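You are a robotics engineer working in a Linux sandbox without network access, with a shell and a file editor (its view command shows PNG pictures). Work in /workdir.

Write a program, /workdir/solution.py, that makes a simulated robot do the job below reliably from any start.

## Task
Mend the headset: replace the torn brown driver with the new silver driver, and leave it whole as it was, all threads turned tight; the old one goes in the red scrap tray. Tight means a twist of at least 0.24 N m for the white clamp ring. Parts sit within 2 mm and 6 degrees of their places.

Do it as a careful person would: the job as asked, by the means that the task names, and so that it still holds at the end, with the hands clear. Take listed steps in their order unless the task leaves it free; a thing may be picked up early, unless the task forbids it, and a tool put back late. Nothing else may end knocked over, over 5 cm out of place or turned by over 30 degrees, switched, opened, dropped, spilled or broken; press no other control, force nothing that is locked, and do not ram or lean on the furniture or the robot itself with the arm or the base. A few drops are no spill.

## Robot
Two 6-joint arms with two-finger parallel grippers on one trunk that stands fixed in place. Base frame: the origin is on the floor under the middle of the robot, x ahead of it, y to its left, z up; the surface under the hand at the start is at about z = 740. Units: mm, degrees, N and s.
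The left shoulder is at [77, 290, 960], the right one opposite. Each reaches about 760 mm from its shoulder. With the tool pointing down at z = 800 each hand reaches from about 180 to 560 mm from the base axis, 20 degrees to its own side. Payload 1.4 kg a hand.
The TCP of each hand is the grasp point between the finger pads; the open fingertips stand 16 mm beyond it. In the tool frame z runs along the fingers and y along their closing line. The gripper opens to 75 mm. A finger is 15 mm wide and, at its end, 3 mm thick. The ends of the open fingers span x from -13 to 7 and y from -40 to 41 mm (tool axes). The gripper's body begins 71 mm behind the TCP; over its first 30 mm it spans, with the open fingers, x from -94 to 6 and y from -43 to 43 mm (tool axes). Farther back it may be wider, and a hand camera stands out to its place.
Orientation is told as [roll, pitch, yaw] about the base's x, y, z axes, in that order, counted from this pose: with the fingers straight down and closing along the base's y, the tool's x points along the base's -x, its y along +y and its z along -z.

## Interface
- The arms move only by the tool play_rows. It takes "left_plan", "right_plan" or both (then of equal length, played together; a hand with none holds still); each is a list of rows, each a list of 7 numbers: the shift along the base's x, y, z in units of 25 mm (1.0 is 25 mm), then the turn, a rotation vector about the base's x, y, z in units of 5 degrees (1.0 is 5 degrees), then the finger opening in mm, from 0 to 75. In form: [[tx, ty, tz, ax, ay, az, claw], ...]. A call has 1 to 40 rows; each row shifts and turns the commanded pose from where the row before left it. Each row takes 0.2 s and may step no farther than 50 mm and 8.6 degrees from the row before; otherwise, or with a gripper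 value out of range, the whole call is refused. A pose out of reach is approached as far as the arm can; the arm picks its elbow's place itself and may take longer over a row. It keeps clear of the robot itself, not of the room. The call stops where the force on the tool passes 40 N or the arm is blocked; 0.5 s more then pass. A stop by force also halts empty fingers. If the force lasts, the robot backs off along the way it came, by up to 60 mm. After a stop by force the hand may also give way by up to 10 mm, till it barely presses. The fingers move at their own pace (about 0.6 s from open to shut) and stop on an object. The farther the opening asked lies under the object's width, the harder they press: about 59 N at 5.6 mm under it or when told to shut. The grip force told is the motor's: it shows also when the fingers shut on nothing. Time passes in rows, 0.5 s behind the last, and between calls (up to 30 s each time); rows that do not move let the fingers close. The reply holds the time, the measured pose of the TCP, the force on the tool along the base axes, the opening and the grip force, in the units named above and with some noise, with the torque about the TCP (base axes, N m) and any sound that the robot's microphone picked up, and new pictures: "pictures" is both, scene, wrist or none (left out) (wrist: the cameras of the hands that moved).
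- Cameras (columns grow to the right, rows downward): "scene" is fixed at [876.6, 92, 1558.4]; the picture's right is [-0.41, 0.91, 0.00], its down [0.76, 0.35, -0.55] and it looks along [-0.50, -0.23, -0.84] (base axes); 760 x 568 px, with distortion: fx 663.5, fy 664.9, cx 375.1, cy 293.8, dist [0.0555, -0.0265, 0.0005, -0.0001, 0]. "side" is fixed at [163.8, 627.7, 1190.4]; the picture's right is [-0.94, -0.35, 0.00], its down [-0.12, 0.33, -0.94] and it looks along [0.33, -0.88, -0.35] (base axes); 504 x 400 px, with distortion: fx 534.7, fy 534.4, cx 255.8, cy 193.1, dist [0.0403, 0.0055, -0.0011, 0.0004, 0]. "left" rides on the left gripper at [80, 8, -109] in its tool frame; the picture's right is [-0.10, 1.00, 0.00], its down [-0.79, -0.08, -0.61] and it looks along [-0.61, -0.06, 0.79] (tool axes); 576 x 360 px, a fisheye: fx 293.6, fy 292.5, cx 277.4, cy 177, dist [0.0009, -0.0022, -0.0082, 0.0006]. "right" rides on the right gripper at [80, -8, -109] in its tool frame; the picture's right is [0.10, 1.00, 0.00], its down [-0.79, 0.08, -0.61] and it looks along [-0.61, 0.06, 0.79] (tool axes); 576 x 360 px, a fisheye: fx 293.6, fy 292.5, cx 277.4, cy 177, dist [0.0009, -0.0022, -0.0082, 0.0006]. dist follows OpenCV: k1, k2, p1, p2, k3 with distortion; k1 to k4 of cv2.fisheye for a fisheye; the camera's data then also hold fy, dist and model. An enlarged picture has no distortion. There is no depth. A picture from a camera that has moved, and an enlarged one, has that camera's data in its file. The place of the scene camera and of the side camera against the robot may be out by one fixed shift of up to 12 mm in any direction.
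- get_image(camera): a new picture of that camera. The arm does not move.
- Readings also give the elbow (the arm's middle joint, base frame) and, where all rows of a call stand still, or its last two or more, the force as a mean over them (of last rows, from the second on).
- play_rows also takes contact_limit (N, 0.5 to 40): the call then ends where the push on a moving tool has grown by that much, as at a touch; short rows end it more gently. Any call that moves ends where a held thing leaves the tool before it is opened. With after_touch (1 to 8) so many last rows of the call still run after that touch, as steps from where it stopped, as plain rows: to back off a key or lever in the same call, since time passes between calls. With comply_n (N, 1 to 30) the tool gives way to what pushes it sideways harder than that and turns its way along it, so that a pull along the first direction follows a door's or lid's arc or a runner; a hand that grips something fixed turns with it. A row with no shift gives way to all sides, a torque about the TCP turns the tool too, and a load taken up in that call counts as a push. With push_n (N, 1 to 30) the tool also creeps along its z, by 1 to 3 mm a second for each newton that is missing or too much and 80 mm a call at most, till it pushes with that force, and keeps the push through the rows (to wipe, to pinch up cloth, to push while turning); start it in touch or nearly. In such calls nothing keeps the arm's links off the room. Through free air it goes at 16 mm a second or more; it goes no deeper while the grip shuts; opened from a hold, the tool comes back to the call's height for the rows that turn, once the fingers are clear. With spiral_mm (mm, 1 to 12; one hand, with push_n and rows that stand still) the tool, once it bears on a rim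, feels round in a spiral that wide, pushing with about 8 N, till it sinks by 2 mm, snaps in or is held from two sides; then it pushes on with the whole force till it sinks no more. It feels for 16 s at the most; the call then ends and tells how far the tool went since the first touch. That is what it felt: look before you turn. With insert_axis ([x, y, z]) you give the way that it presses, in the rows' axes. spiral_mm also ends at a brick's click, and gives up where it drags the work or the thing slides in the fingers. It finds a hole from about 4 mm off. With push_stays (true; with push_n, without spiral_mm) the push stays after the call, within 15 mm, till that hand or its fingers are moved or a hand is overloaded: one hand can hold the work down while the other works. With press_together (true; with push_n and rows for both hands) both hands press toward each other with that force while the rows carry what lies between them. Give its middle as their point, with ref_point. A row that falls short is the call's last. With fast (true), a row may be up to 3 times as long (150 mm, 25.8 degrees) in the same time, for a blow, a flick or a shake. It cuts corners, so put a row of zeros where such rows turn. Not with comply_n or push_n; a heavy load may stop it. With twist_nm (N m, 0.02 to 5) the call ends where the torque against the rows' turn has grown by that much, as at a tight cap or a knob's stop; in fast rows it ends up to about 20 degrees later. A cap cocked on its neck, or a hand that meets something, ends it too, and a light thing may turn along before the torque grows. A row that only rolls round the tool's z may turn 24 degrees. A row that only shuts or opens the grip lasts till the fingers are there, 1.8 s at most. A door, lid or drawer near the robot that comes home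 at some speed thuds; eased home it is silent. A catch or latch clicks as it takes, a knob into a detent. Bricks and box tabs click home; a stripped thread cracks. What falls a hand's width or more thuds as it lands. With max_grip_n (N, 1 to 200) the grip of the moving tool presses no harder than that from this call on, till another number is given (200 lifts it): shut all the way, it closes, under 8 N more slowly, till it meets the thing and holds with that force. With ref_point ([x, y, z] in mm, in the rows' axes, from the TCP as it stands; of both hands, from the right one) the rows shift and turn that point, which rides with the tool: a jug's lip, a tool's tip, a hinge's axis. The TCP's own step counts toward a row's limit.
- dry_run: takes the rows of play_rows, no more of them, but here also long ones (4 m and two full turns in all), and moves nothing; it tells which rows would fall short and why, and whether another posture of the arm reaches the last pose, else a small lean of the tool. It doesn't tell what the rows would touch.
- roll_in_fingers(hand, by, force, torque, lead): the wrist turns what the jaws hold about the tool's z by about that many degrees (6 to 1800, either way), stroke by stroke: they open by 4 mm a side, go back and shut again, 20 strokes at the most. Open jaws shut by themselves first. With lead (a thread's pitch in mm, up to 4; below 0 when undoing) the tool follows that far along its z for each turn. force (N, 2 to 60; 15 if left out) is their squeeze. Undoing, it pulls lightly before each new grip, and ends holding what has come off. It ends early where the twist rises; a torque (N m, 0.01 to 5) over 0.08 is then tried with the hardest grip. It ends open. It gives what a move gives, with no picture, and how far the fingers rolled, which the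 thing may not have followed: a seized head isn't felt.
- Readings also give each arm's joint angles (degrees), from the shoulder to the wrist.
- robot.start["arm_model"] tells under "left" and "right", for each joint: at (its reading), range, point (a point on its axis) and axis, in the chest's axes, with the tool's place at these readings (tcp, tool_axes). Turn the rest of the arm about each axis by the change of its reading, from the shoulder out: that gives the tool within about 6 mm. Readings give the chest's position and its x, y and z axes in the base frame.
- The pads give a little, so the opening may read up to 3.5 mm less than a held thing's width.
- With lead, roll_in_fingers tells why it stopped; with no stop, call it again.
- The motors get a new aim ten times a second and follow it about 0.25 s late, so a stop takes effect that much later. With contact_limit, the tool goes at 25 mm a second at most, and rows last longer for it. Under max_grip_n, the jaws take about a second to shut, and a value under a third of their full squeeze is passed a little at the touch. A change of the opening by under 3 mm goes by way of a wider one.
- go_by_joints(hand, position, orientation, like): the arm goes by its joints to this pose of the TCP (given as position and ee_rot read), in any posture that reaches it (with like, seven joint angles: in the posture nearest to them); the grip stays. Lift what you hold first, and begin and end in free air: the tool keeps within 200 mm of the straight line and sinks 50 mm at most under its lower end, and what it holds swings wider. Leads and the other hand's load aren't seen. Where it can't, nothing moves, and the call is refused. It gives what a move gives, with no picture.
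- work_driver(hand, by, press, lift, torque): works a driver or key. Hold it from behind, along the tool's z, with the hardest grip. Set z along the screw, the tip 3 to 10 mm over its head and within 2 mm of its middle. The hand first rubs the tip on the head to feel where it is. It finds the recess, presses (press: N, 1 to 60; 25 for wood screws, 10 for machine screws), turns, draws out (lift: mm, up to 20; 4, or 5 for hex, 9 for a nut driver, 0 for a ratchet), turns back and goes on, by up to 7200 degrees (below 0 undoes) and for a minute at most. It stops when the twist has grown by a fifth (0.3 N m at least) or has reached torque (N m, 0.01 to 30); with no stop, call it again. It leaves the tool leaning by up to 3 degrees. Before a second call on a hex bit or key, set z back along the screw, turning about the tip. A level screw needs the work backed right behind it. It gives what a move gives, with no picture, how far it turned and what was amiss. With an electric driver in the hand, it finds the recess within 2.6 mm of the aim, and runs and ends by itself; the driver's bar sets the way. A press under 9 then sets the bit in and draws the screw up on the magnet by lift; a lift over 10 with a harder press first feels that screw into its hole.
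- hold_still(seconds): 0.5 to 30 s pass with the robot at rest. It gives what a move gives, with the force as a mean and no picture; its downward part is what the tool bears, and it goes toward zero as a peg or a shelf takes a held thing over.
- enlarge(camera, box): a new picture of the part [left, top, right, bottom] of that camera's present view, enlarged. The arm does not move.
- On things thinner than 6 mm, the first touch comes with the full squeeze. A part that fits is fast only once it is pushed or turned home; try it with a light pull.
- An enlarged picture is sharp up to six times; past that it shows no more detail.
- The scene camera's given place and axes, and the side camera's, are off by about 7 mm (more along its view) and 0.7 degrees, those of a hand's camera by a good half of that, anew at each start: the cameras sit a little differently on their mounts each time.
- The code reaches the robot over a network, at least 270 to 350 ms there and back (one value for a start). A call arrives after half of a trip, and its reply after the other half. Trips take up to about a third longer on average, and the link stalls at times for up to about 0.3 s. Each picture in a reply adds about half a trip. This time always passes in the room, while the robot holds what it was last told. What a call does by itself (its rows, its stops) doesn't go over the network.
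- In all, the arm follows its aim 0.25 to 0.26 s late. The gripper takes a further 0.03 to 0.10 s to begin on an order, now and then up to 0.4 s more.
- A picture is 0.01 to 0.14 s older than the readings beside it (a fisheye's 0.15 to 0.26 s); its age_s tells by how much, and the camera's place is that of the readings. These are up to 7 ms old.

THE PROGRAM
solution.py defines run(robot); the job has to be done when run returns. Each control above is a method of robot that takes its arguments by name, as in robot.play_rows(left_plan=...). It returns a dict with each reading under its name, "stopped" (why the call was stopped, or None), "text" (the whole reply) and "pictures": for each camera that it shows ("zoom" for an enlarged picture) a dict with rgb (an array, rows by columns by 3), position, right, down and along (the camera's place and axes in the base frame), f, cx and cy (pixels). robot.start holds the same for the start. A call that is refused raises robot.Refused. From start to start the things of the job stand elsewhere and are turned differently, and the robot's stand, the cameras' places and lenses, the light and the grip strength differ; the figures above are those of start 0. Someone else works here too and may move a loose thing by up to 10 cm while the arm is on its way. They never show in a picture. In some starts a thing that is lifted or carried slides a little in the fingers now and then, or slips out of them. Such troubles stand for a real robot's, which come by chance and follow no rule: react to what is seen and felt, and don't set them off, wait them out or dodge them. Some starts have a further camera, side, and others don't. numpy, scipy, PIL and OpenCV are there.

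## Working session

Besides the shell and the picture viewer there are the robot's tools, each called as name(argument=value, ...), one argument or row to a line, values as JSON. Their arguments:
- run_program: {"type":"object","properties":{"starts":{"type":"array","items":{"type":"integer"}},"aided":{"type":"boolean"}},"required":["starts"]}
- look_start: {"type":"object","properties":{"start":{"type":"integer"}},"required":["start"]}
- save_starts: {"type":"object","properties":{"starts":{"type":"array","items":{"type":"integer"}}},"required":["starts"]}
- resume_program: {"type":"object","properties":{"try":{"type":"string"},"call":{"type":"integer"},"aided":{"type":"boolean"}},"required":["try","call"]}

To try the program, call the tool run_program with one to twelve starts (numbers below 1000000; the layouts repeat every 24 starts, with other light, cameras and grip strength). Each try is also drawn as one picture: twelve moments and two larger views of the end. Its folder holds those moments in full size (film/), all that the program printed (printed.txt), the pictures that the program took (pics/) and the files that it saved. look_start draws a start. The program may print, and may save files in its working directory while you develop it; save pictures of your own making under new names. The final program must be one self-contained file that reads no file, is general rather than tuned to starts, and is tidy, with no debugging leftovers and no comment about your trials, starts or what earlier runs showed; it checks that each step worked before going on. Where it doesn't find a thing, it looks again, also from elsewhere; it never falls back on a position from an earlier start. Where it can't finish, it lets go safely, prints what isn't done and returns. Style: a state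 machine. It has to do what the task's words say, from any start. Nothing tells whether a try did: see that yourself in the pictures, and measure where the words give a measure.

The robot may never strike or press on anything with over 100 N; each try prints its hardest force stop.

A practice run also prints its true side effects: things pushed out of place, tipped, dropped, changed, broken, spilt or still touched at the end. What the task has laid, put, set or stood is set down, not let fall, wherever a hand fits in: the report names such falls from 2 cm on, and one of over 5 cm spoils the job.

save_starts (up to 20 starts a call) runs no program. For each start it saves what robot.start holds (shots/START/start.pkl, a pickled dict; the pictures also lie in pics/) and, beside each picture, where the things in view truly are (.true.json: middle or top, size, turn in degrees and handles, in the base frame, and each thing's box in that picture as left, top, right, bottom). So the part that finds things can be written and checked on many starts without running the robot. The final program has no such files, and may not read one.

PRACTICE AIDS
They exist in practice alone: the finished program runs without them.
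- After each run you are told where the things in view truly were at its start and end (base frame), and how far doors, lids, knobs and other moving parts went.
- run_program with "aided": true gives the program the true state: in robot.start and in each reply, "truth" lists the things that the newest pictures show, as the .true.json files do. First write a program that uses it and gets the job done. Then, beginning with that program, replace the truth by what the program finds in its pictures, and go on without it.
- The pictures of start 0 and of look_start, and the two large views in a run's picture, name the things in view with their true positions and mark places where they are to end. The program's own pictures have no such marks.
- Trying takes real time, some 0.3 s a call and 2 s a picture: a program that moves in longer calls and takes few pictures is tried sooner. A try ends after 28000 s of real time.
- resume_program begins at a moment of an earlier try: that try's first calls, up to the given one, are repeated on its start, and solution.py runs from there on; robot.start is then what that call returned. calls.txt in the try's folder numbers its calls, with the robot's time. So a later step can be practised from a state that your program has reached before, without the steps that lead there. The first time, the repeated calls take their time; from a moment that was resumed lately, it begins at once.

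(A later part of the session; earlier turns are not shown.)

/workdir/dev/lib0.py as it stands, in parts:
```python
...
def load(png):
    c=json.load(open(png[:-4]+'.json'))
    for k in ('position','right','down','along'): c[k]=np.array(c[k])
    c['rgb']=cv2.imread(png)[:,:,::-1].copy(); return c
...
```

```bash
cd /workdir; cat dev/pose0.py dev/fing.py dev/lib1.py dev/lib2.py dev/see.py
```

```text
from lib0 import *
from scipy import ndimage as ndi
from scipy.optimize import least_squares
MAT=np.array([156.,396.])
def rays(c,u):
    x=(u[:,0]-c['cx'])/c['f']; y=(u[:,1]-c['cy'])/c.get('fy',c['f'])
    if c.get('model')=='fisheye':
        d=np.hypot(x,y); th=d.copy(); k=c['dist']
        for _ in range(8): th=d/(1+k[0]*th**2+k[1]*th**4+k[2]*th**6+k[3]*th**8)
        s=np.sin(th)/np.maximum(d,1e-9); v=np.c_[x*s,y*s,np.cos(th)]
    else:
        if c.get('model')=='radial':
            p=cv2.undistortPoints(np.c_[x,y][:,None].astype(float),np.eye(3),np.array(c['dist'],float))[:,0]; x,y=p.T
        v=np.c_[x,y,np.ones(len(x))]; v/=np.linalg.norm(v,axis=1)[:,None]
    return v
def camR(c): return Rot.from_matrix(np.c_[c['right'],c['down'],c['along']]).as_matrix()
def withpose(c,R,t):
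    d=dict(c); d.update(right=R[:,0],down=R[:,1],along=R[:,2],position=t); return d
def tealness(c,s=0.8):
    im=cv2.GaussianBlur(c['rgb'].astype(np.float32),(0,0),s)+4
    return np.log(im[...,1]*im[...,2])/2-np.log(im[...,0]), im[...,1]
def samp(im,u): return ndi.map_coordinates(im,[u[...,1],u[...,0]],order=1,mode='nearest')
def coarse(c,R,t):
    v,g=tealness(c); lv=np.median(v[(v>0.22)&(g>60)]); gl=np.median(g[(v>0.22)&(g>60)])
    m=((v>lv-0.25)&(g>0.45*gl)).astype(np.uint8); m=cv2.morphologyEx(m,cv2.MORPH_OPEN,np.ones((3,3)))
    cs,_=cv2.findContours(m,cv2.RETR_EXTERNAL,cv2.CHAIN_APPROX_NONE)
    u=np.vstack([k[:,0] for k in cs if len(k)>60]).astype(float)[::2]
    sm=cv2.GaussianBlur(m.astype(np.float32),(0,0),2); n=-np.c_[samp(cv2.Sobel(sm,-1,1,0),u),samp(cv2.Sobel(sm,-1,0,1),u)]; n/=np.linalg.norm(n,axis=1)[:,None]+1e-9
    H,W=m.shape; ok=(u[:,0]>4)&(u[:,1]>4)&(u[:,0]<W-5)&(u[:,1]<H-5)
    ok&=(samp(g,u+2*n)>0.7*gl)&(samp(v,u+2.5*n)<lv-0.35)&(samp(g,u+9*n)>0.6*gl)&(samp(v,u+9*n)<lv-0.3)&(samp(v,u+16*n)<lv-0.3)
    u=u[ok]+0.5*n[ok]; V=rays(c,u); x=np.zeros(6)
    def f(x,sc):
        Rr=rv(x[:3])@R; tt=t+x[3:]; D=V@Rr.T; s=-tt[2]/np.minimum(D[:,2],-0.05); P=tt+D*s[:,None]
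        r=np.max(np.abs(P[:,:2])-MAT,axis=1)*(-D[:,2])/s*300
        return np.r_[np.sign(r)*np.sqrt(np.log1p((r/sc)**2)),x[:3]/np.radians(3),x[3:]/12]
    for sc in (20,8,3,1.5): x=least_squares(f,x,args=(sc,),x_scale=[.01]*3+[3]*3,max_nfev=20).x
    return rv(x[:3])@R,t+x[3:]
def gridpts():
    P=[];D=[]
    for x in range(-100,101,50):
        y=np.arange(-385,386,6.); P.append(np.c_[np.full(len(y),x),y,0*y]); D.append(np.tile([0,1.,0],(len(y),1)))
    for y in range(-350,351,50):
        x=np.arange(-147,148,6.); P.append(np.c_[x,np.full(len(x),y),0*x]); D.append(np.tile([1.,0,0],(len(x),1)))
    return np.vstack(P),np.vstack(D)
GP,GD=gridpts()
def fine(cs,R,t,dbg=None,wins=(5,3,2)):
    pre=[]
    for c in cs:
        v,g=tealness(c,0.7); lv=np.median(v[(v>0.22)&(g>60)])
        m=cv2.erode(((np.abs(v-lv)<0.15)&(g>40)).astype(np.uint8),np.ones((5,5))).astype(np.float32); m[:2]=0;m[-2:]=0;m[:,:2]=0;m[:,-2:]=0
        pre.append((np.log(cv2.GaussianBlur(c['rgb'].astype(np.float32)@np.float32([.45,.4,.15]),(0,0),0.7)+4),m))
    for win in wins:
        obs=[]
        for c,(g,m) in zip(cs,pre):
            k=c['f']/293; cc=withpose(c,R,t); vis=(GP-t)@R[:,2]>30; P=GP[vis];D=GD[vis]
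            u=proj(cc,P); d=proj(cc,P+D)-u; n=np.c_[-d[:,1],d[:,0]]/np.linalg.norm(d,axis=1)[:,None]
            wd=np.maximum(2.5,0.9*np.linalg.norm(d,axis=1))
            ok=(samp(m,u)>.9)&(samp(m,u+n*win*k)>.9)&(samp(m,u-n*win*k)>.9); P,u,d,n,wd=P[ok],u[ok],d[ok],n[ok],wd[ok]
            o=np.arange(-win*k,win*k+.01,0.25*k)
            def prof(off): return np.mean([samp(g,(u+a*d+off*wd[:,None]*n)[:,None]+o[None,:,None]*n[:,None]) for a in np.arange(-6,6.1,1.)],0)
            p0=prof(0); a,b=prof(-1),prof(1); r=p0-(a+b)/2
            j=r.argmax(1); i=np.arange(len(j)); ok=(j>0)&(j<len(o)-1)&((p0-np.maximum(a,b))[i,j]>0.006)
            obs.append((c,P[ok],(u+o[j][:,None]*n)[ok],n[ok],k**.5))
        def f(x):
            Rr=rv(x[:3])@R; r=np.concatenate([((proj(withpose(c,Rr,t+x[3:]),P)-u)*n).sum(1)/k for c,P,u,n,k in obs])/0.35
            return np.r_[np.sign(r)*np.sqrt(np.log1p(r**2)),x[:3]/np.radians(3),x[3:]/12]
        sol=least_squares(f,np.zeros(6),x_scale=[.01]*3+[3]*3,max_nfev=30); x=sol.x; R=rv(x[:3])@R; t=t+x[3:]
    C=np.sqrt(np.diag(np.linalg.inv(sol.jac.T@sol.jac)))
    if dbg is not None:
        for c,P,u,n,k in obs:
            im=c['rgb'][:,:,::-1].copy()
            for q in proj(withpose(c,R,t),GP[(GP-t)@R[:,2]>30]): cv2.circle(im,(int(round(np.clip(q[0],-9,2000))),int(round(np.clip(q[1],-9,2000)))),0,(0,0,255))
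            for q in u: cv2.circle(im,(int(round(q[0])),int(round(q[1]))),0,(255,0,0))
            dbg.append(im)
    return R,t,(len(sol.fun),int((np.abs(sol.fun)<1).sum()),np.degrees(C[:3]).round(2),C[3:].round(2))
def board(n):
    b=truths(n)['teal work board']; return rv([0,0,np.radians(b['yaw']+90)]),np.array([*b['centre'][:2],752.])
def truecam(cs,Rb,O,dbg=None):
    c=cs[0]; R=Rb.T@camR(c); t=Rb.T@(c['position']-O)
    R,t=coarse(c,R,t); R,t,q=fine(cs,R,t,dbg)
    return Rb@R,Rb@t+O,q
def toolerr(c,R,t,hand):
    R1=camR(c); off=np.array([80,8 if hand=='left' else -8,-109.]); s=1 if hand=='left' else -1
    Rc=Rot.from_matrix(np.c_[[-.1*s,.995,0],[-.79,-.08*s,-.61],[-.61,-.06*s,.79]]).as_matrix()
    p0=c['position']-R1@Rc.T@off; p1=t-R@Rc.T@off
    return np.degrees(Rot.from_matrix(R@R1.T).as_rotvec()),p1-p0,p0
from pose0 import *
CAMR={'left':Rot.from_matrix([[-0.0974,-0.787,-0.6092],[0.9953,-0.077,-0.0596],[0,-0.6122,0.7907]]).as_matrix(),
      'right':Rot.from_matrix([[0.0974,-0.787,-0.6092],[0.9953,0.077,0.0596],[0,-0.6122,0.7907]]).as_matrix()}
CAMT={'left':np.array([80,8,-109.3]),'right':np.array([80,-8,-109.3])}
def edgepts(c,Rc,tc,V,w,win,step=1.0):
    """V: list of (a,b,sign) segments for +y finger; returns observations"""
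    g=cv2.GaussianBlur(c['rgb'].astype(np.float32)@np.float32([.3,.5,.2]),(0,0),0.6); cc=withpose(c,Rc,tc); obs=[]
    H,W=g.shape
    for s in (-1,1):
        for i,(a,b) in enumerate(V):
            n_=int(np.linalg.norm(b-a)/step); f=np.linspace(.1,.9,max(n_,3))
            P=(a+f[:,None]*(b-a)+[0,w/2,0])*[1,s,1]; u=proj(cc,P); d=proj(cc,P+(b-a)*[1,s,1]*.01)-u
            n=np.c_[-d[:,1],d[:,0]]/np.linalg.norm(d,axis=1)[:,None]*s
            o=np.arange(-win,win+.01,.25); U=u[:,None]+o[None,:,None]*n[:,None]
            gr=samp(g,U+.75*n[:,None])-samp(g,U-.75*n[:,None]); j=gr.argmax(1); k=np.arange(len(j))
            ue=u+o[j][:,None]*n
            ok=(j>0)&(j<len(o)-1)&(samp(g,ue+3*n)>1.8*samp(g,ue-3*n))&(u>4).all(1)&(u<[W-5,H-5]).all(1)
            obs.append((s,i,f[ok],ue[ok],n[ok]))
    return obs
def segs(p):
    tip,far,kink,otip,farup,kinkup=[np.array(a) for a in p]
    return [(kinkup,kink),(kink,otip),(tip,far),(far,farup)]
def fitcam(cs,hand,V,x=None,wins=(12,6,3,2),ret=False):
    x=np.zeros(6) if x is None else x
    for win in wins:
        obs=[(c,w,edgepts(c,rv(x[:3])@CAMR[hand],CAMT[hand]+x[3:],V,w,win*c['f']/293)) for c,w in cs]
        def f(x,V=V):
            r=[]
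            for c,w,ob in obs:
                cc=withpose(c,rv(x[:3])@CAMR[hand],CAMT[hand]+x[3:])
                for s,i,fr,u,n in ob:
                    if len(fr): a,b=V[i]; r.append(((proj(cc,(a+fr[:,None]*(b-a)+[0,w/2,0])*[1,s,1])-u)*n).sum(1)/(c['f']/293)**.5)
            r=np.concatenate(r)/(0.15*win)
            return np.r_[np.sign(r)*np.sqrt(np.log1p(r**2)),x[:3]/0.003,x[3:]/5]
        sol=least_squares(f,x,x_scale=[.01]*3+[1]*3); x=sol.x
    return (x,f,obs) if ret else (x,(len(sol.fun),int((np.abs(sol.fun)<1).sum())))
from fing import *
import fing
FP=np.array([[7.39,0,10.68],[-3.74,0,10.46],[7.64,7.5,-16.94],[7.44,2.83,10.0],[-28.13,0,-18.37],[7.99,16.02,-38.02]])+[-0.4,0,4.0]
TIP=np.array([1.5,0,14.5])
CUP=np.array([62.,30,0])
def rvd(R): return np.degrees(Rot.from_matrix(R).as_rotvec())
class Hand(Arm):
    """dev hand: p,R read (base); bp,bR true in board frame; the controlled point is the middle of the finger ends"""
    def __init__(s,robot,hand,Rb,O,state=None):
        super().__init__(robot,hand); s.Rb=Rb; s.O=O; s.log=[]
        s.Rm=CAMR[hand]; s.tm=CAMT[hand].copy(); s.dR=np.eye(3); s.dp=np.zeros(3); s.first=True
        if state: s.__dict__.update(state)
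    def state(s): return {k:getattr(s,k) for k in ('Rm','tm','dR','dp','first','cp','cR','claw','gR','gp','log')}
    def save(s,name): pickle.dump(s.state(),open(name+'_'+s.h+'.pkl','wb')); print('SAVED',name,'t',s.r.get('t'),'call',getattr(s.rb,'n',None))
    @property
    def bR(s): return s.Rb.T@s.dR@s.R
    @property
    def tip(s): return s.Rb.T@(s.p+s.R@TIP+s.dp-s.O)
    def campose(s): return s.bR@s.Rm, s.tip+s.bR@(s.tm-TIP)
    def calib(s):
        r=s.rb.get_image(camera=s.h); c=r['pictures'][s.h]; w=s.w
        x,q=fitcam([(c,w)],s.h,segs(FP),wins=(20,12,6,3,2)); cs=[]
        for sg in (-1,1):
            cc=withpose(c,rv(x[:3])@CAMR[s.h],CAMT[s.h]+x[3:])
            cs.append((zoom(s.rb,s.h,cc,np.array([2,sg*(w/2+3),-3.]),55),w))
        x,q=fitcam(cs,s.h,segs(FP),x,wins=(2,1,1)); s.Rm=rv(x[:3])@CAMR[s.h]; s.tm=CAMT[s.h]+x[3:]
        print('calib',s.h,np.degrees(x[:3]),x[3:],q)
    def look(s,tag='look',c=None):
        if c is None:
            r=s.rows([[0,0,0,0,0,0,s.claw]],pictures='wrist'); c=r['pictures'][s.h]
        old=s.tip; R,t=s.campose()
        if s.first: R,t=coarse(c,R,t); s.first=False
        else: R,t,q=fine([c],R,t,wins=(12,8))
        R,t,q=fine([c],R,t)
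        bR=R@s.Rm.T; tip=t-bR@(s.tm-TIP)
        s.dR=s.Rb@bR@s.R.T; s.dp=s.Rb@tip+s.O-(s.p+s.R@TIP); s.c=withpose(c,R,t)
        print(f"{tag} tip={tip.round(1)} rpy={to_rpy(bR).round(1)} dp={s.dp.round(1)} n={q[1]}")
        s.log.append((s.q,s.p,s.R,tip,bR,s.F)); return s.c
    def zoom(s,P,half,name=None):
        R,t=s.campose(); z=zoom(s.rb,s.h,withpose(s.c,R,t),np.array(P,float),half,name); z=withpose(z,R,t)
        if name: pickle.dump(z,open(name+'.pkl','wb'))
        return z
    def want(s,tip,bR):
        R=s.dR.T@s.Rb@bR; return s.Rb@tip+s.O-s.dp-R@TIP,R
    def to(s,tip,bR=None,**k):
        if bR is not None: s.gR=bR
        s.gp=np.array(tip,float); k.setdefault('still',2); return s.go(*s.want(s.gp,s.gR),**k)
    def shake(s,amp=1.0,**k):
        K=Kin(pickle.load(open('/workdir/shots/0/start.pkl','rb')),s.h); q=s.q[K.idx]; J=K.fk(q)[2]
        v=J@np.radians(np.array([0.45,0.6,-0.7,1.0,1.0,1.0])*amp); rows=[]; last=0
        for a in (1,-.85,.7,-.55,.4,-.25,0):
            d=v*(a-last); last=a; rows+=[[*(d[:3]/25),*(np.degrees(d[3:])/5),s.claw],[0,0,0,0,0,0,s.claw]]
        s.rows(rows,**k); s.cp=s.p.copy(); s.cR=s.R.copy(); s.show('shake')
    def fix(s,tip=None,bR=None,tol=0.5,n=6):
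        if tip is not None: s.gp=np.array(tip,float)
        if bR is not None: s.gR=bR
        for i in range(n):
            p,R=s.want(s.gp,s.gR); e=s.gp-s.tip
            if np.linalg.norm(e)<tol: break
            s.go(s.cp+s.Rb@e,R,still=1,tag='')
        print('fixed',i,'e',s.gp-s.tip)
    def show(s,tag=''):
        print(f"{tag} t={s.r.get('t')} tip={s.tip.round(1)} yaw={to_rpy(s.bR)[2]:.1f} err={(s.p-s.cp).round(1)} {rvd(s.R@s.cR.T)[2]:.1f} F={s.F} T={s.T} w={s.w} ff={s.ff}", s.r['stopped'] or '', *[(k,v) for k,v in s.r.items() if not k.startswith(('left','right','chest','stopped','text','truth','pictures')) and k!='t'])
    def tr(s,names=('pad','ring','grille','torn','headset')):
        r=s.rb.get_image(camera='scene')
        print('   truth',*[f"{n}{(s.Rb.T@(np.array(t['centre'])-s.O)).round(0).astype(int)} {t['yaw']:.0f}/{t['tilt']}" for t in r['truth'] for n in names if n in t['name'] and 'leaflet' not in t['name']])

class Count:
    def __init__(s,robot,n=0): s._r=robot; s.n=n; s.start=robot.start
    def __getattr__(s,k):
        f=getattr(s._r,k)
        def g(**a): s.n+=1; return f(**a)
        return g
def resume(robot,n,path,start=0,hand='left'):
    rb=Count(robot,n); Rb,O=board(start)
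    if hand+'_position' not in rb.start: rb.start=rb.play_rows(**{hand+'_plan':[[0,0,0,0,0,0,pickle.load(open(path,'rb'))['claw']]]})
    return rb,Hand(rb,hand,Rb,O,pickle.load(open(path,'rb'))),pickle.load(open(f'/workdir/shots/{start}/start.pkl','rb'))['pictures']
def turn(L,deg,dz=0,step=6,still=1,tag='turn',**k):
    """turn about the vertical through the finger ends"""
    n=int(np.ceil(abs(deg)/step)); piv=L.cp+L.cR@TIP; ax=L.dR.T@[0,0,1.]; rows=[]; p=L.cp; R=L.cR; path=[]
    for i in range(n):
        R2=rv(ax*np.radians(deg/n))@R; piv=piv+[0,0,dz/n]; p2=piv-R2@TIP
        rows.append([*((p2-p)/25),*(ax*deg/n/5),L.claw]); p,R=p2,R2; path.append((p,R))
    r=L.rows(rows+[[0,0,0,0,0,0,L.claw]]*still,**k)
    if r['stopped']: p,R=min(path,key=lambda a:np.linalg.norm(rvd(a[1]@L.R.T)))
    L.cp,L.cR=p,R
    if tag or r['stopped']: L.show(tag)
    return r

K0=Kin(pickle.load(open('/workdir/shots/0/start.pkl','rb')),'left')
def swing(L,e,up=12,**k):
    """back off, then come in the same way each time, shifted by e (board frame)"""
    J=K0.fk(L.q[K0.idx])[2]; dq=np.linalg.solve(J,np.r_[0,0,up,0,0,0]); dq[0]=np.radians(0.8); dq[4]=np.radians(-1.0); dq[5]=np.radians(1.0)
    v=J@dq; e=L.Rb@np.array(e,float); row=lambda d,w:[*(d/25),*(np.degrees(w)/5),L.claw]
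    L.rows([row(v[:3]+e,v[3:]),row(0*e,0*e),row(-v[:3]/2,-v[3:]/2),row(-v[:3]/2,-v[3:]/2),row(0*e,0*e),row(0*e,0*e)],pictures='wrist',**k); L.cp=L.cp+e
    L.look(c=L.r['pictures'][L.h],tag='swing')
def servo(L,g,tol=0.4,n=5):
    g=np.array(g,float); swing(L,g-L.tip)
    for i in range(n):
        if np.linalg.norm((g-L.tip)*[1,1,.6])<tol: break
        swing(L,g-L.tip)
    print('servo',g,'e',g-L.tip)
from lib1 import *
def over(L,g,R=None,h=30,claw=None):
    g=np.array(g,float)
    if L.tip[2]<g[2]+h+15: L.by([0,0,g[2]+h+35-L.tip[2]],tag='')
    L.to(g+[0,0,h+25],R,claw=claw,tag='',still=0); L.by([0,0,-33],step=11,tag=''); L.look('over')
def lower(L,g,looks=(12,5),stall=12,v=True):
    g=np.array(g,float); looks=list(looks); idle=0; tr=[]
    for i in range(40):
        e=g-L.tip
        if looks and -e[2]<looks[0]:
            while looks and -e[2]<looks[0]: looks.pop(0)
            L.look('  lower'); e=g-L.tip
        if e[2]>-.6 or idle>stall: break
        dz=max(-np.clip(-.4*e[2],2,8),.8*e[2]); z=L.tip[2]
        L.by(L.Rb@[*np.clip(.5*e[:2],-2,2),dz],tag=''); idle=idle-dz if z-L.tip[2]<.5 else 0; tr.append(L.tip-g)
    if v: print('lower',g,'path',*[t.round(1) for t in tr[-9:]],'F',L.F,'idle',idle)
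    return L.tip-g
from see import cupfit
def cup(L,C,name=None):
    z=L.zoom([C[0],C[1],30],75,name); x,n,res,_=cupfit(z,C); print('cup',x[:4].round(2),n,round(res,2)); return np.array([x[0],x[1],0.])
def sync(L):
    L.take(L.rb.go_by_joints(hand=L.h,position=[float(x) for x in L.p],orientation=[float(x) for x in to_rpy(L.R)])); L.cp=L.p.copy(); L.cR=L.R.copy()
def again(robot,n,path,start=0,hand='left',claw=58):
    rb=Count(robot,n); Rb,O=board(start); st=pickle.load(open(path,'rb'))
    rb.start=rb.hold_still(seconds=.5); L=Hand(rb,hand,Rb,O,st); L.claw=claw; sync(L); L.look('again')
    return rb,L,pickle.load(open(f'/workdir/shots/{start}/start.pkl','rb'))['pictures']
def tpos(L,name):
    for t in L.rb.get_image(camera='scene')['truth']:
        if name in t['name']: return L.Rb.T@(np.array(t['centre'])-L.O)
def centre(L,g,tol=(1.2,1.8),n=12):
    for i in range(n):
        e=g-L.tip
        if np.hypot(*e[:2])<tol[0] and abs(e[2])<tol[1]: break
        L.by(L.Rb@[*np.clip(.6*e[:2],-2.5,2.5),np.clip(e[2],-3,3) if abs(e[2])>.6*tol[1] else 0],tag='')
    print('centre',i,L.tip-g)
from lib1 import *
def onplane(c,u,z):
    D=rays(c,np.atleast_2d(u).astype(float))@camR(c).T; return c['position']+D*((z-c['position'][2])/D[:,2])[:,None]
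def dotblobs(c,C,zd=25.6):
    g=cv2.GaussianBlur(c['rgb'].astype(np.float32).mean(2),(0,0),1); s=c['f']/np.linalg.norm(c['position']-[*C[:2],zd]); k=int(7*s)|1
    bg=cv2.morphologyEx(g,cv2.MORPH_OPEN,cv2.getStructuringElement(cv2.MORPH_ELLIPSE,(k,k))); top=cv2.dilate(g,np.ones((k//2,k//2)))
    m=((g>1.6*bg+8)&(g>(top+bg)/2)).astype(np.uint8); out=[]
    for cn in cv2.findContours(m,cv2.RETR_EXTERNAL,cv2.CHAIN_APPROX_NONE)[0]:
        if len(cn)<12: continue
        P=onplane(c,cn[:,0],zd)[:,:2]; mid=(P.max(0)+P.min(0))/2; r=np.linalg.norm(P-mid,axis=1)
        if 1.3<r.mean()<2.8 and r.std()<.12*r.mean() and 24<np.linalg.norm(mid-C[:2])<42: out.append([*cn[:,0].mean(0),r.mean()])
    return np.array(out)
def cupfit(c,C,zd=25.6,free=False):
    B=dotblobs(c,C,zd); P=onplane(c,B[:,:2],zd)[:,:2]-C[:2]; a=np.arctan2(P[:,1],P[:,0]); ph=np.angle(np.exp(12j*a).sum())/12; k=np.round((a-ph)/(np.pi/6))*np.pi/6
    def f(x): 
        r=x[4] if free else RD; z=zd
        return (proj(c,np.c_[x[0]+r*np.cos(k+x[3]),x[1]+r*np.sin(k+x[3]),0*k+(zd if free else x[2])])-B[:,:2]).ravel()
    s=least_squares(f,[C[0],C[1],zd,ph,33],loss='soft_l1',x_scale=[1,1,1,.03,1]); return s.x,len(B),np.abs(s.fun).mean(),B[:,2].mean()
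RD=32.
if __name__=='__main__':
    for f in sorted(glob.glob('/workdir/runs/019*/[a-j].pkl')+glob.glob('/workdir/runs/010*/[a-j].pkl')+glob.glob('/workdir/runs/012*/[a-j].pkl')):
        c=pickle.load(open(f,'rb'))
        try: print(f[-18:],c['position'],*cupfit(c,np.array([62.,30])),'|',cupfit(c,np.array([62.,30]),free=True)[0])
        except Exception as e: print(f,repr(e)[:50])
```

```bash
cd /workdir; cat solution.py; cat dev/last.sh dev/mont.py dev/plot.py; ls runs; ls shots/0/pics; python3 -c "
import json;print(json.dumps(json.load(open('shots/0/pics/000_scene.true.json')),indent=0)[:3500])"
```

```text
import sys; sys.path.insert(0,'/workdir/dev')
from lib2 import *
def run(robot):
    rb=Count(robot,608); Rb,O=board(0); S=pickle.load(open(f'/workdir/shots/0/start.pkl','rb'))['pictures']
    rb.start=rb.play_rows(left_plan=[[0,0,0,0,0,0,66]]*3+[[0,0,.4,0,0,0,66]]*8); L=Hand(rb,'left',Rb,O,pickle.load(open('/workdir/runs/025_start0/ring_left.pkl','rb'))); L.claw=66; sync(L); L.look()
    N=('pad','ring','headset'); L.tr(N); side=lambda n,h=35: zoom(rb,'side',S['side'],L.O+CUP+[0,0,h],44,n)
    snd=lambda: print('   snd',[l for l in L.r['text'].split('\n') if 'sound' in l or 'micro' in l])
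    G=np.array([-44,253,0.]); R=tool(0,12); g=G+[0,38,18]
    L.to(g+[0,0,90],R,tag=''); over(L,g,R,claw=40); L.zoom(G+[0,0,15],130,'a')
    lower(L,g,looks=(8,),stall=3); L.go(claw=0,still=8,max_grip_n=30); L.look('GRASPED'); L.zoom(G+[0,0,15],150,'b'); t=tpos(L,'pad'); off=rv([0,0,np.radians(-25)])@((L.tip-t)*[1,1,0]); L.tr(N)
    L.by([0,0,100],step=8,tag=''); L.tr(N); C=np.array([64,28,0.]); R=tool(-25,12); over(L,C+off+[0,0,50],R); L.to(L.tip+[0,0,-5],R); L.look(); L.zoom(C+[0,0,45],150,'c'); L.tr(N); side('d',50)
    lower(L,C+off+[0,0,36],looks=(26,18),stall=7); snd(); L.look('seat'); print('OFF',off,'result',L.tip-C); L.tr(N); L.zoom(C+[0,0,40],150,'e'); side('f')
    L.go(claw=40,still=3); snd(); L.tr(N); L.by([0,0,55],step=8,tag=''); side('g'); L.save('pad')
    over(L,C+[0,0,56],R,claw=72); L.zoom(C+[0,0,40],130,'h'); lower(L,C+[0,0,40],looks=(),stall=3); L.tr(N)
    for i in range(8): L.by([0,0,-5],still=1); snd()
    L.tr(N); side('i'); L.by([0,0,100],step=10); L.tr(N); L.look(); L.zoom(C+[0,0,40],110,'j')
#!/bin/bash
# usage: last.sh cols scale files...
cd $(ls -d /workdir/runs/* | tail -1); rm -f /workdir/dev/m.png; c=$1; s=$2; shift; shift
python3 /workdir/dev/mont.py /workdir/dev/m.png $c $s $(ls $@ 2>/dev/null) 2>&1 | tail -1
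import sys, cv2, numpy as np
def mont(files, cols, out, scale=1.0, labels=None):
    ims=[cv2.imread(f) if isinstance(f,str) else f for f in files]
    ims=[cv2.resize(i,None,fx=scale,fy=scale,interpolation=cv2.INTER_AREA if scale<1 else cv2.INTER_CUBIC) for i in ims]
    h=max(i.shape[0] for i in ims); w=max(i.shape[1] for i in ims)
    rows=(len(ims)+cols-1)//cols
    M=np.zeros((rows*h,cols*w,3),np.uint8)
    for k,i in enumerate(ims):
        r,c=divmod(k,cols); M[r*h:r*h+i.shape[0],c*w:c*w+i.shape[1]]=i
        lab=labels[k] if labels else (files[k][-28:] if isinstance(files[k],str) else str(k))
        cv2.putText(M,lab,(c*w+3,r*h+12),0,0.4,(0,0,0),3); cv2.putText(M,lab,(c*w+3,r*h+12),0,0.4,(0,255,255),1)
    cv2.imwrite(out,M)
if __name__=='__main__':
    mont(sys.argv[4:],int(sys.argv[2]),sys.argv[1],float(sys.argv[3]))
import numpy as np, cv2
def panel(series,title='',W=420,H=300,xl=None,yl=None,line=False):
    im=np.full((H,W,3),255,np.uint8); X=np.concatenate([s[0] for s in series]); Y=np.concatenate([s[1] for s in series])
    xl=xl or (X.min()-1e-6,X.max()+1e-6); yl=yl or (Y.min()-1e-6,Y.max()+1e-6)
    fx=lambda x:int(35+(x-xl[0])/(xl[1]-xl[0])*(W-45)); fy=lambda y:int(H-20-(y-yl[0])/(yl[1]-yl[0])*(H-40))
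    def ticks(a,b):
        st=10**np.floor(np.log10((b-a)/4)); st*=[1,2,5,10][np.searchsorted([1.5,3.5,7.5],(b-a)/5/st)]
        return np.arange(np.ceil(a/st),np.floor(b/st)+1)*st
    for t in ticks(*xl): cv2.line(im,(fx(t),20),(fx(t),H-20),(120,120,120) if abs(t)<1e-9 else (225,225,225)); cv2.putText(im,f'{t:g}'[:6],(fx(t)-10,H-6),0,.33,(0,0,0))
    for t in ticks(*yl): cv2.line(im,(35,fy(t)),(W-10,fy(t)),(120,120,120) if abs(t)<1e-9 else (225,225,225)); cv2.putText(im,f'{t:g}'[:6],(0,fy(t)+3),0,.33,(0,0,0))
    for (x,y),c in zip(series,[(200,0,0),(0,0,220),(0,150,0),(0,140,200),(160,0,160),(0,0,0)]*3):
        P=[(fx(a),fy(b)) for a,b in zip(x,y)]
        for p in P: cv2.circle(im,p,1 if line else 2,c,-1)
        if line: cv2.polylines(im,[np.array(P)],False,c)
    cv2.putText(im,title,(40,13),0,.45,(0,0,0)); return im
def grid(ims,cols,out='/workdir/dev/m.png'):
    while len(ims)%cols: ims.append(np.full_like(ims[0],255))
    cv2.imwrite(out,np.vstack([np.hstack(ims[i:i+cols]) for i in range(0,len(ims),cols)]))
003_start23
004_start0
005_start0
006_start0
007_start0
008_start0
009_start0
010_start0
011_start14
011_start3
011_start5
012_start0
013_start0
013_start7
014_start0
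014_start7
015_start0
015_start7
016_start0
016_start7
017_start0
018_start0
018_start7
019_start0
020_start0
021_start0
022_start0
023_start0
024_start0
025_start0
026_start0
027_start0
000_left.json
000_left.png
000_left.true.json
000_right.json
000_right.png
000_right.true.json
000_scene.json
000_scene.png
000_scene.true.json
000_side.json
000_side.png
000_side.true.json
{
"time_s": 0.0,
"things": [
{
"name": "new silver driver",
"centre": [
424.0,
-84.0,
760.0
],
"size": [
40.0,
40.0,
16.0
],
"yaw": -74.0,
"tilt": 0,
"foot_top_z": [
752.0,
768.0
],
"box": [
376,
313,
404,
340
]
},
{
"name": "copper grille",
"centre": [
497.0,
95.0,
789.0
],
"size": [
45.0,
45.0,
6.0
],
"yaw": -90.0,
"tilt": 0,
"foot_top_z": [
786.0,
792.0
],
"box": [
486,
400,
514,
425
]
},
{
"name": "white clamp ring",
"centre": [
497.0,
95.0,
787.0
],
"size": [
54.0,
53.0,
15.0
],
"yaw": -90.0,
"tilt": 0,
"foot_top_z": [
779.0,
794.0
],
"box": [
477,
392,
522,
433
]
},
{
"name": "grey ear pad",
"centre": [
497.0,
95.0,
793.0
],
"size": [
95.0,
93.0,
29.0
],
"yaw": -90.0,
"tilt": 0,
"foot_top_z": [
778.0,
807.0
],
"box": [
461,
375,
540,
453
]
},
{
"name": "torn brown driver",
"centre": [
497.0,
95.0,
783.0
],
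"size": [
40.0,
40.0,
16.0
],
"yaw": -90.0,
"tilt": 0,
"foot_top_z": [
774.0,
791.0
],
"box": [
488,
402,
511,
424
]
},
{
"name": "scrap",
"top": [
395.0,
-215.0,
756.0
],
"size": [
104.0,
79.0
],
"yaw": -90.0
},
{
"name": "one-ear headset",
"centre": [
437.0,
97.0,
768.0
],
"size": [
275.0,
212.0,
33.0
],
"yaw": -90.0,
"tilt": 0,
"foot_top_z": [
752.0,
785.0
],
"box": [
408,
298,
619,
456
]
},
{
"name": "red scrap tray",
"centre": [
395.0,
-215.0,
763.0
],
"size": [
110.0,
85.0,
22.0
],
"yaw": -90.0,
"tilt": 0,
"foot_top_z": [
752.0,
774.0
],
"box": [
270,
242,
360,
316
]
},
{
"name": "teal work board",
"centre": [
435.0,
65.0,
756.0
],
"size": [
800.0,
320.0,
32.0
],
"yaw": -90.0,
"tilt": 0,
"foot_top_z": [
740.0,
772.0
],
"box": [
171,
202,
772,
591
]
}
]
}
```

View /workdir/start0/pics/000_scene.png

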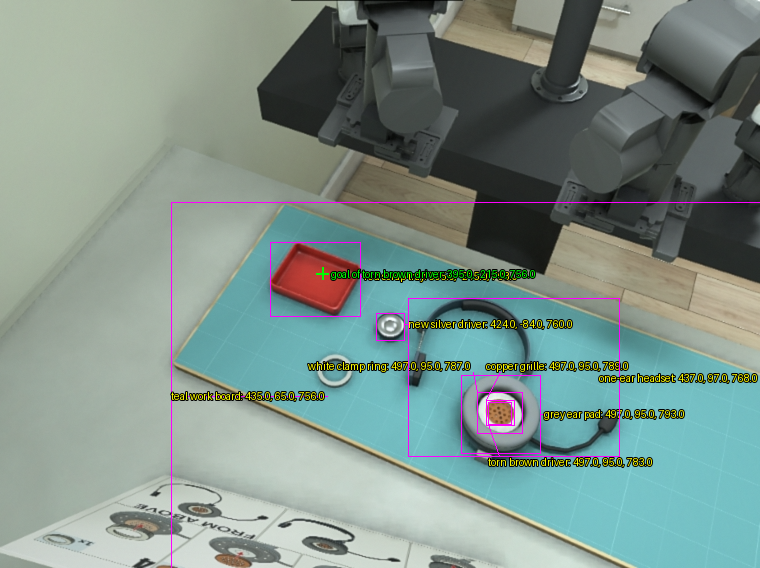

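```bash
cd /workdir; dev/last.sh 2 1 shots/0/pics/000_left.png shots/0/pics/000_right.png shots/2/pics/000_left.png shots/2/pics/000_right.png shots/9/pics/000_left.png shots/9/pics/000_right.png
```

```text
ValueError: max() iterable argument is empty
```

View /workdir/dev/m.png

```text
The path /workdir/dev/m.png does not exist. Please provide a valid path.
```

```bash
cd /workdir; python3 dev/mont.py dev/m.png 2 1 shots/0/pics/000_left.png shots/0/pics/000_right.png shots/2/pics/000_left.png shots/2/pics/000_right.png shots/9/pics/000_left.png shots/9/pics/000_right.png
python3 dev/mont.py dev/m2.png 4 0.5 $(for i in 1 2 3 4 5 6 7 8 9 10 11 12 13 14 15 16; do echo shots/$i/pics/000_scene.png; done)
```

```text
(no output)
```

View /workdir/dev/m.png

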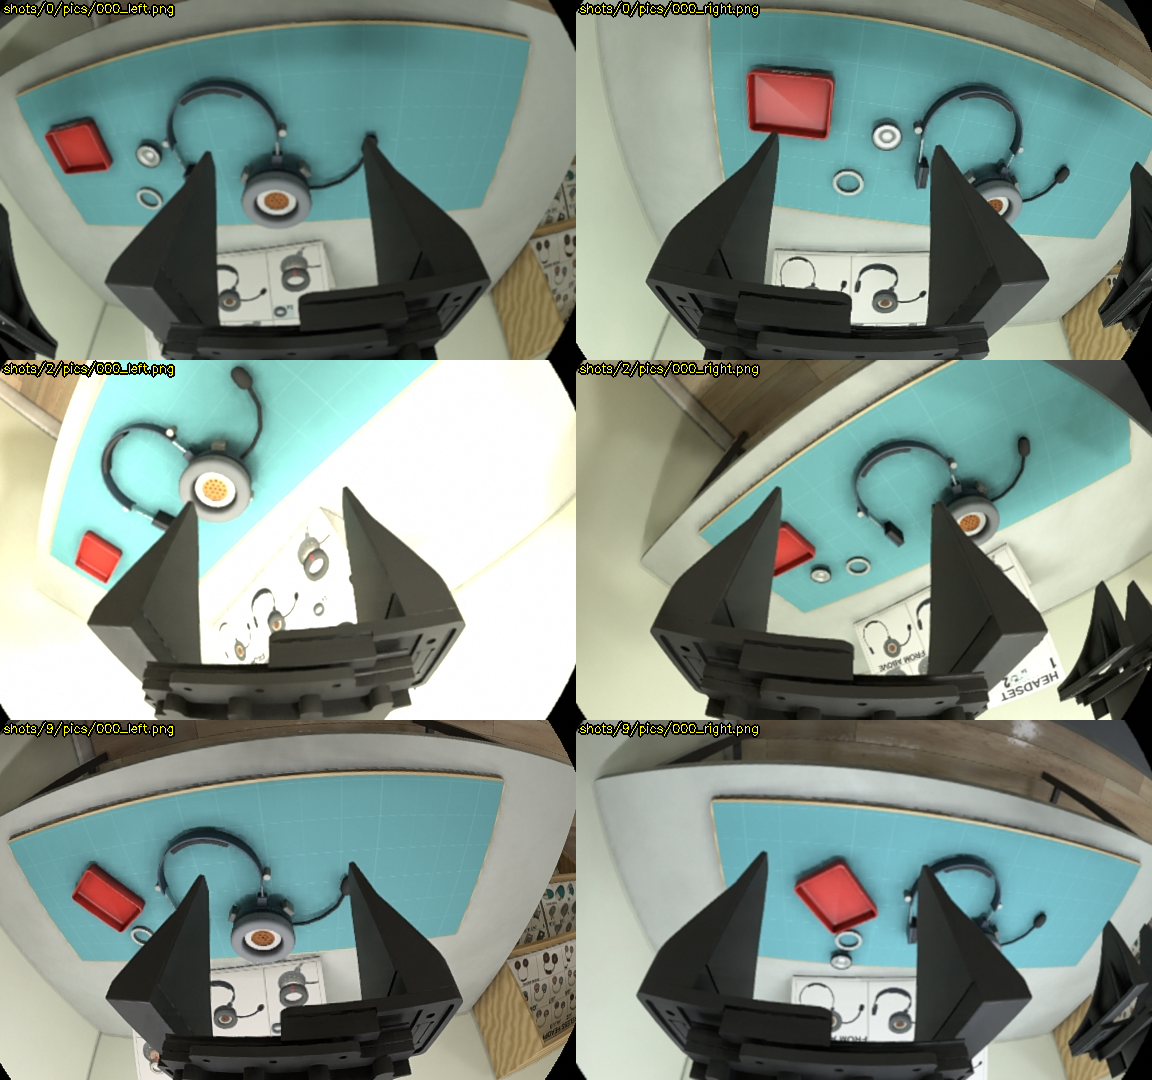

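View /workdir/dev/m2.png

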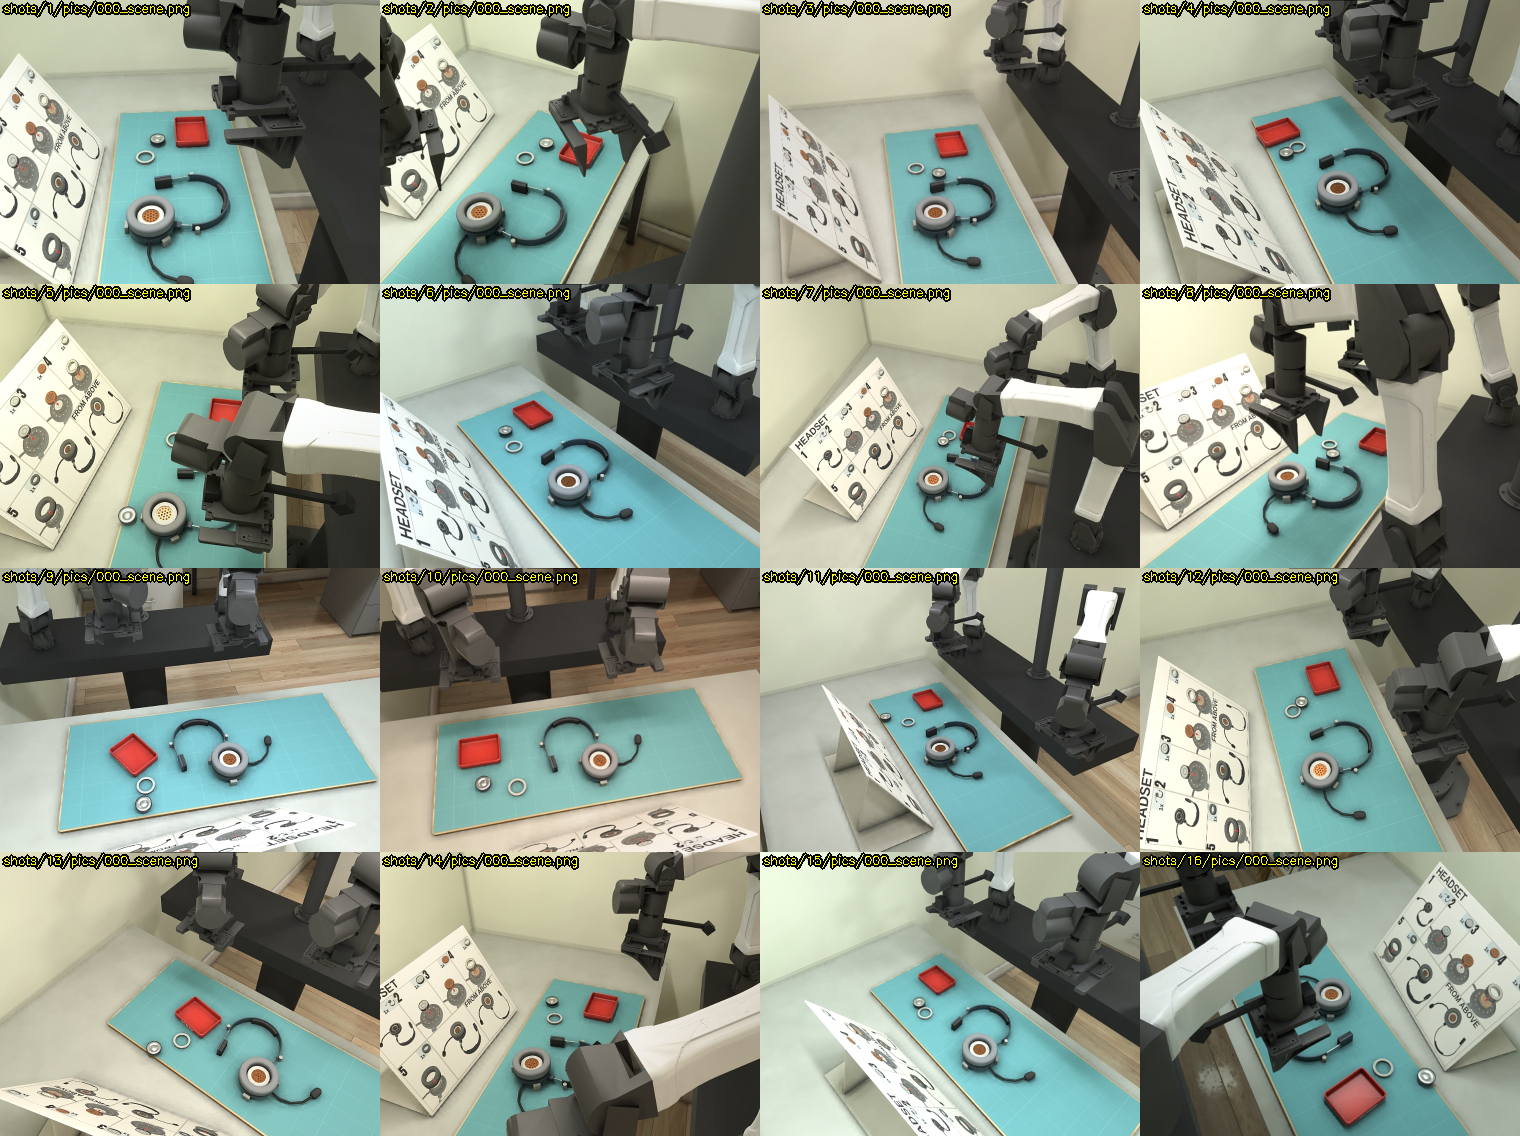

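```bash
cd /workdir/runs; python3 ../dev/mont.py ../dev/m.png 5 0.55 019_start0/{a,b,c,e,f,h,j}.png 023_start0/{a,b,c,d,f,g,h,i,j}.png 027_start0/{a,b,c,e,h,j}.png 010_start0/{a,b}.png 020_start0/a0.png
```

```text
(no output)
```

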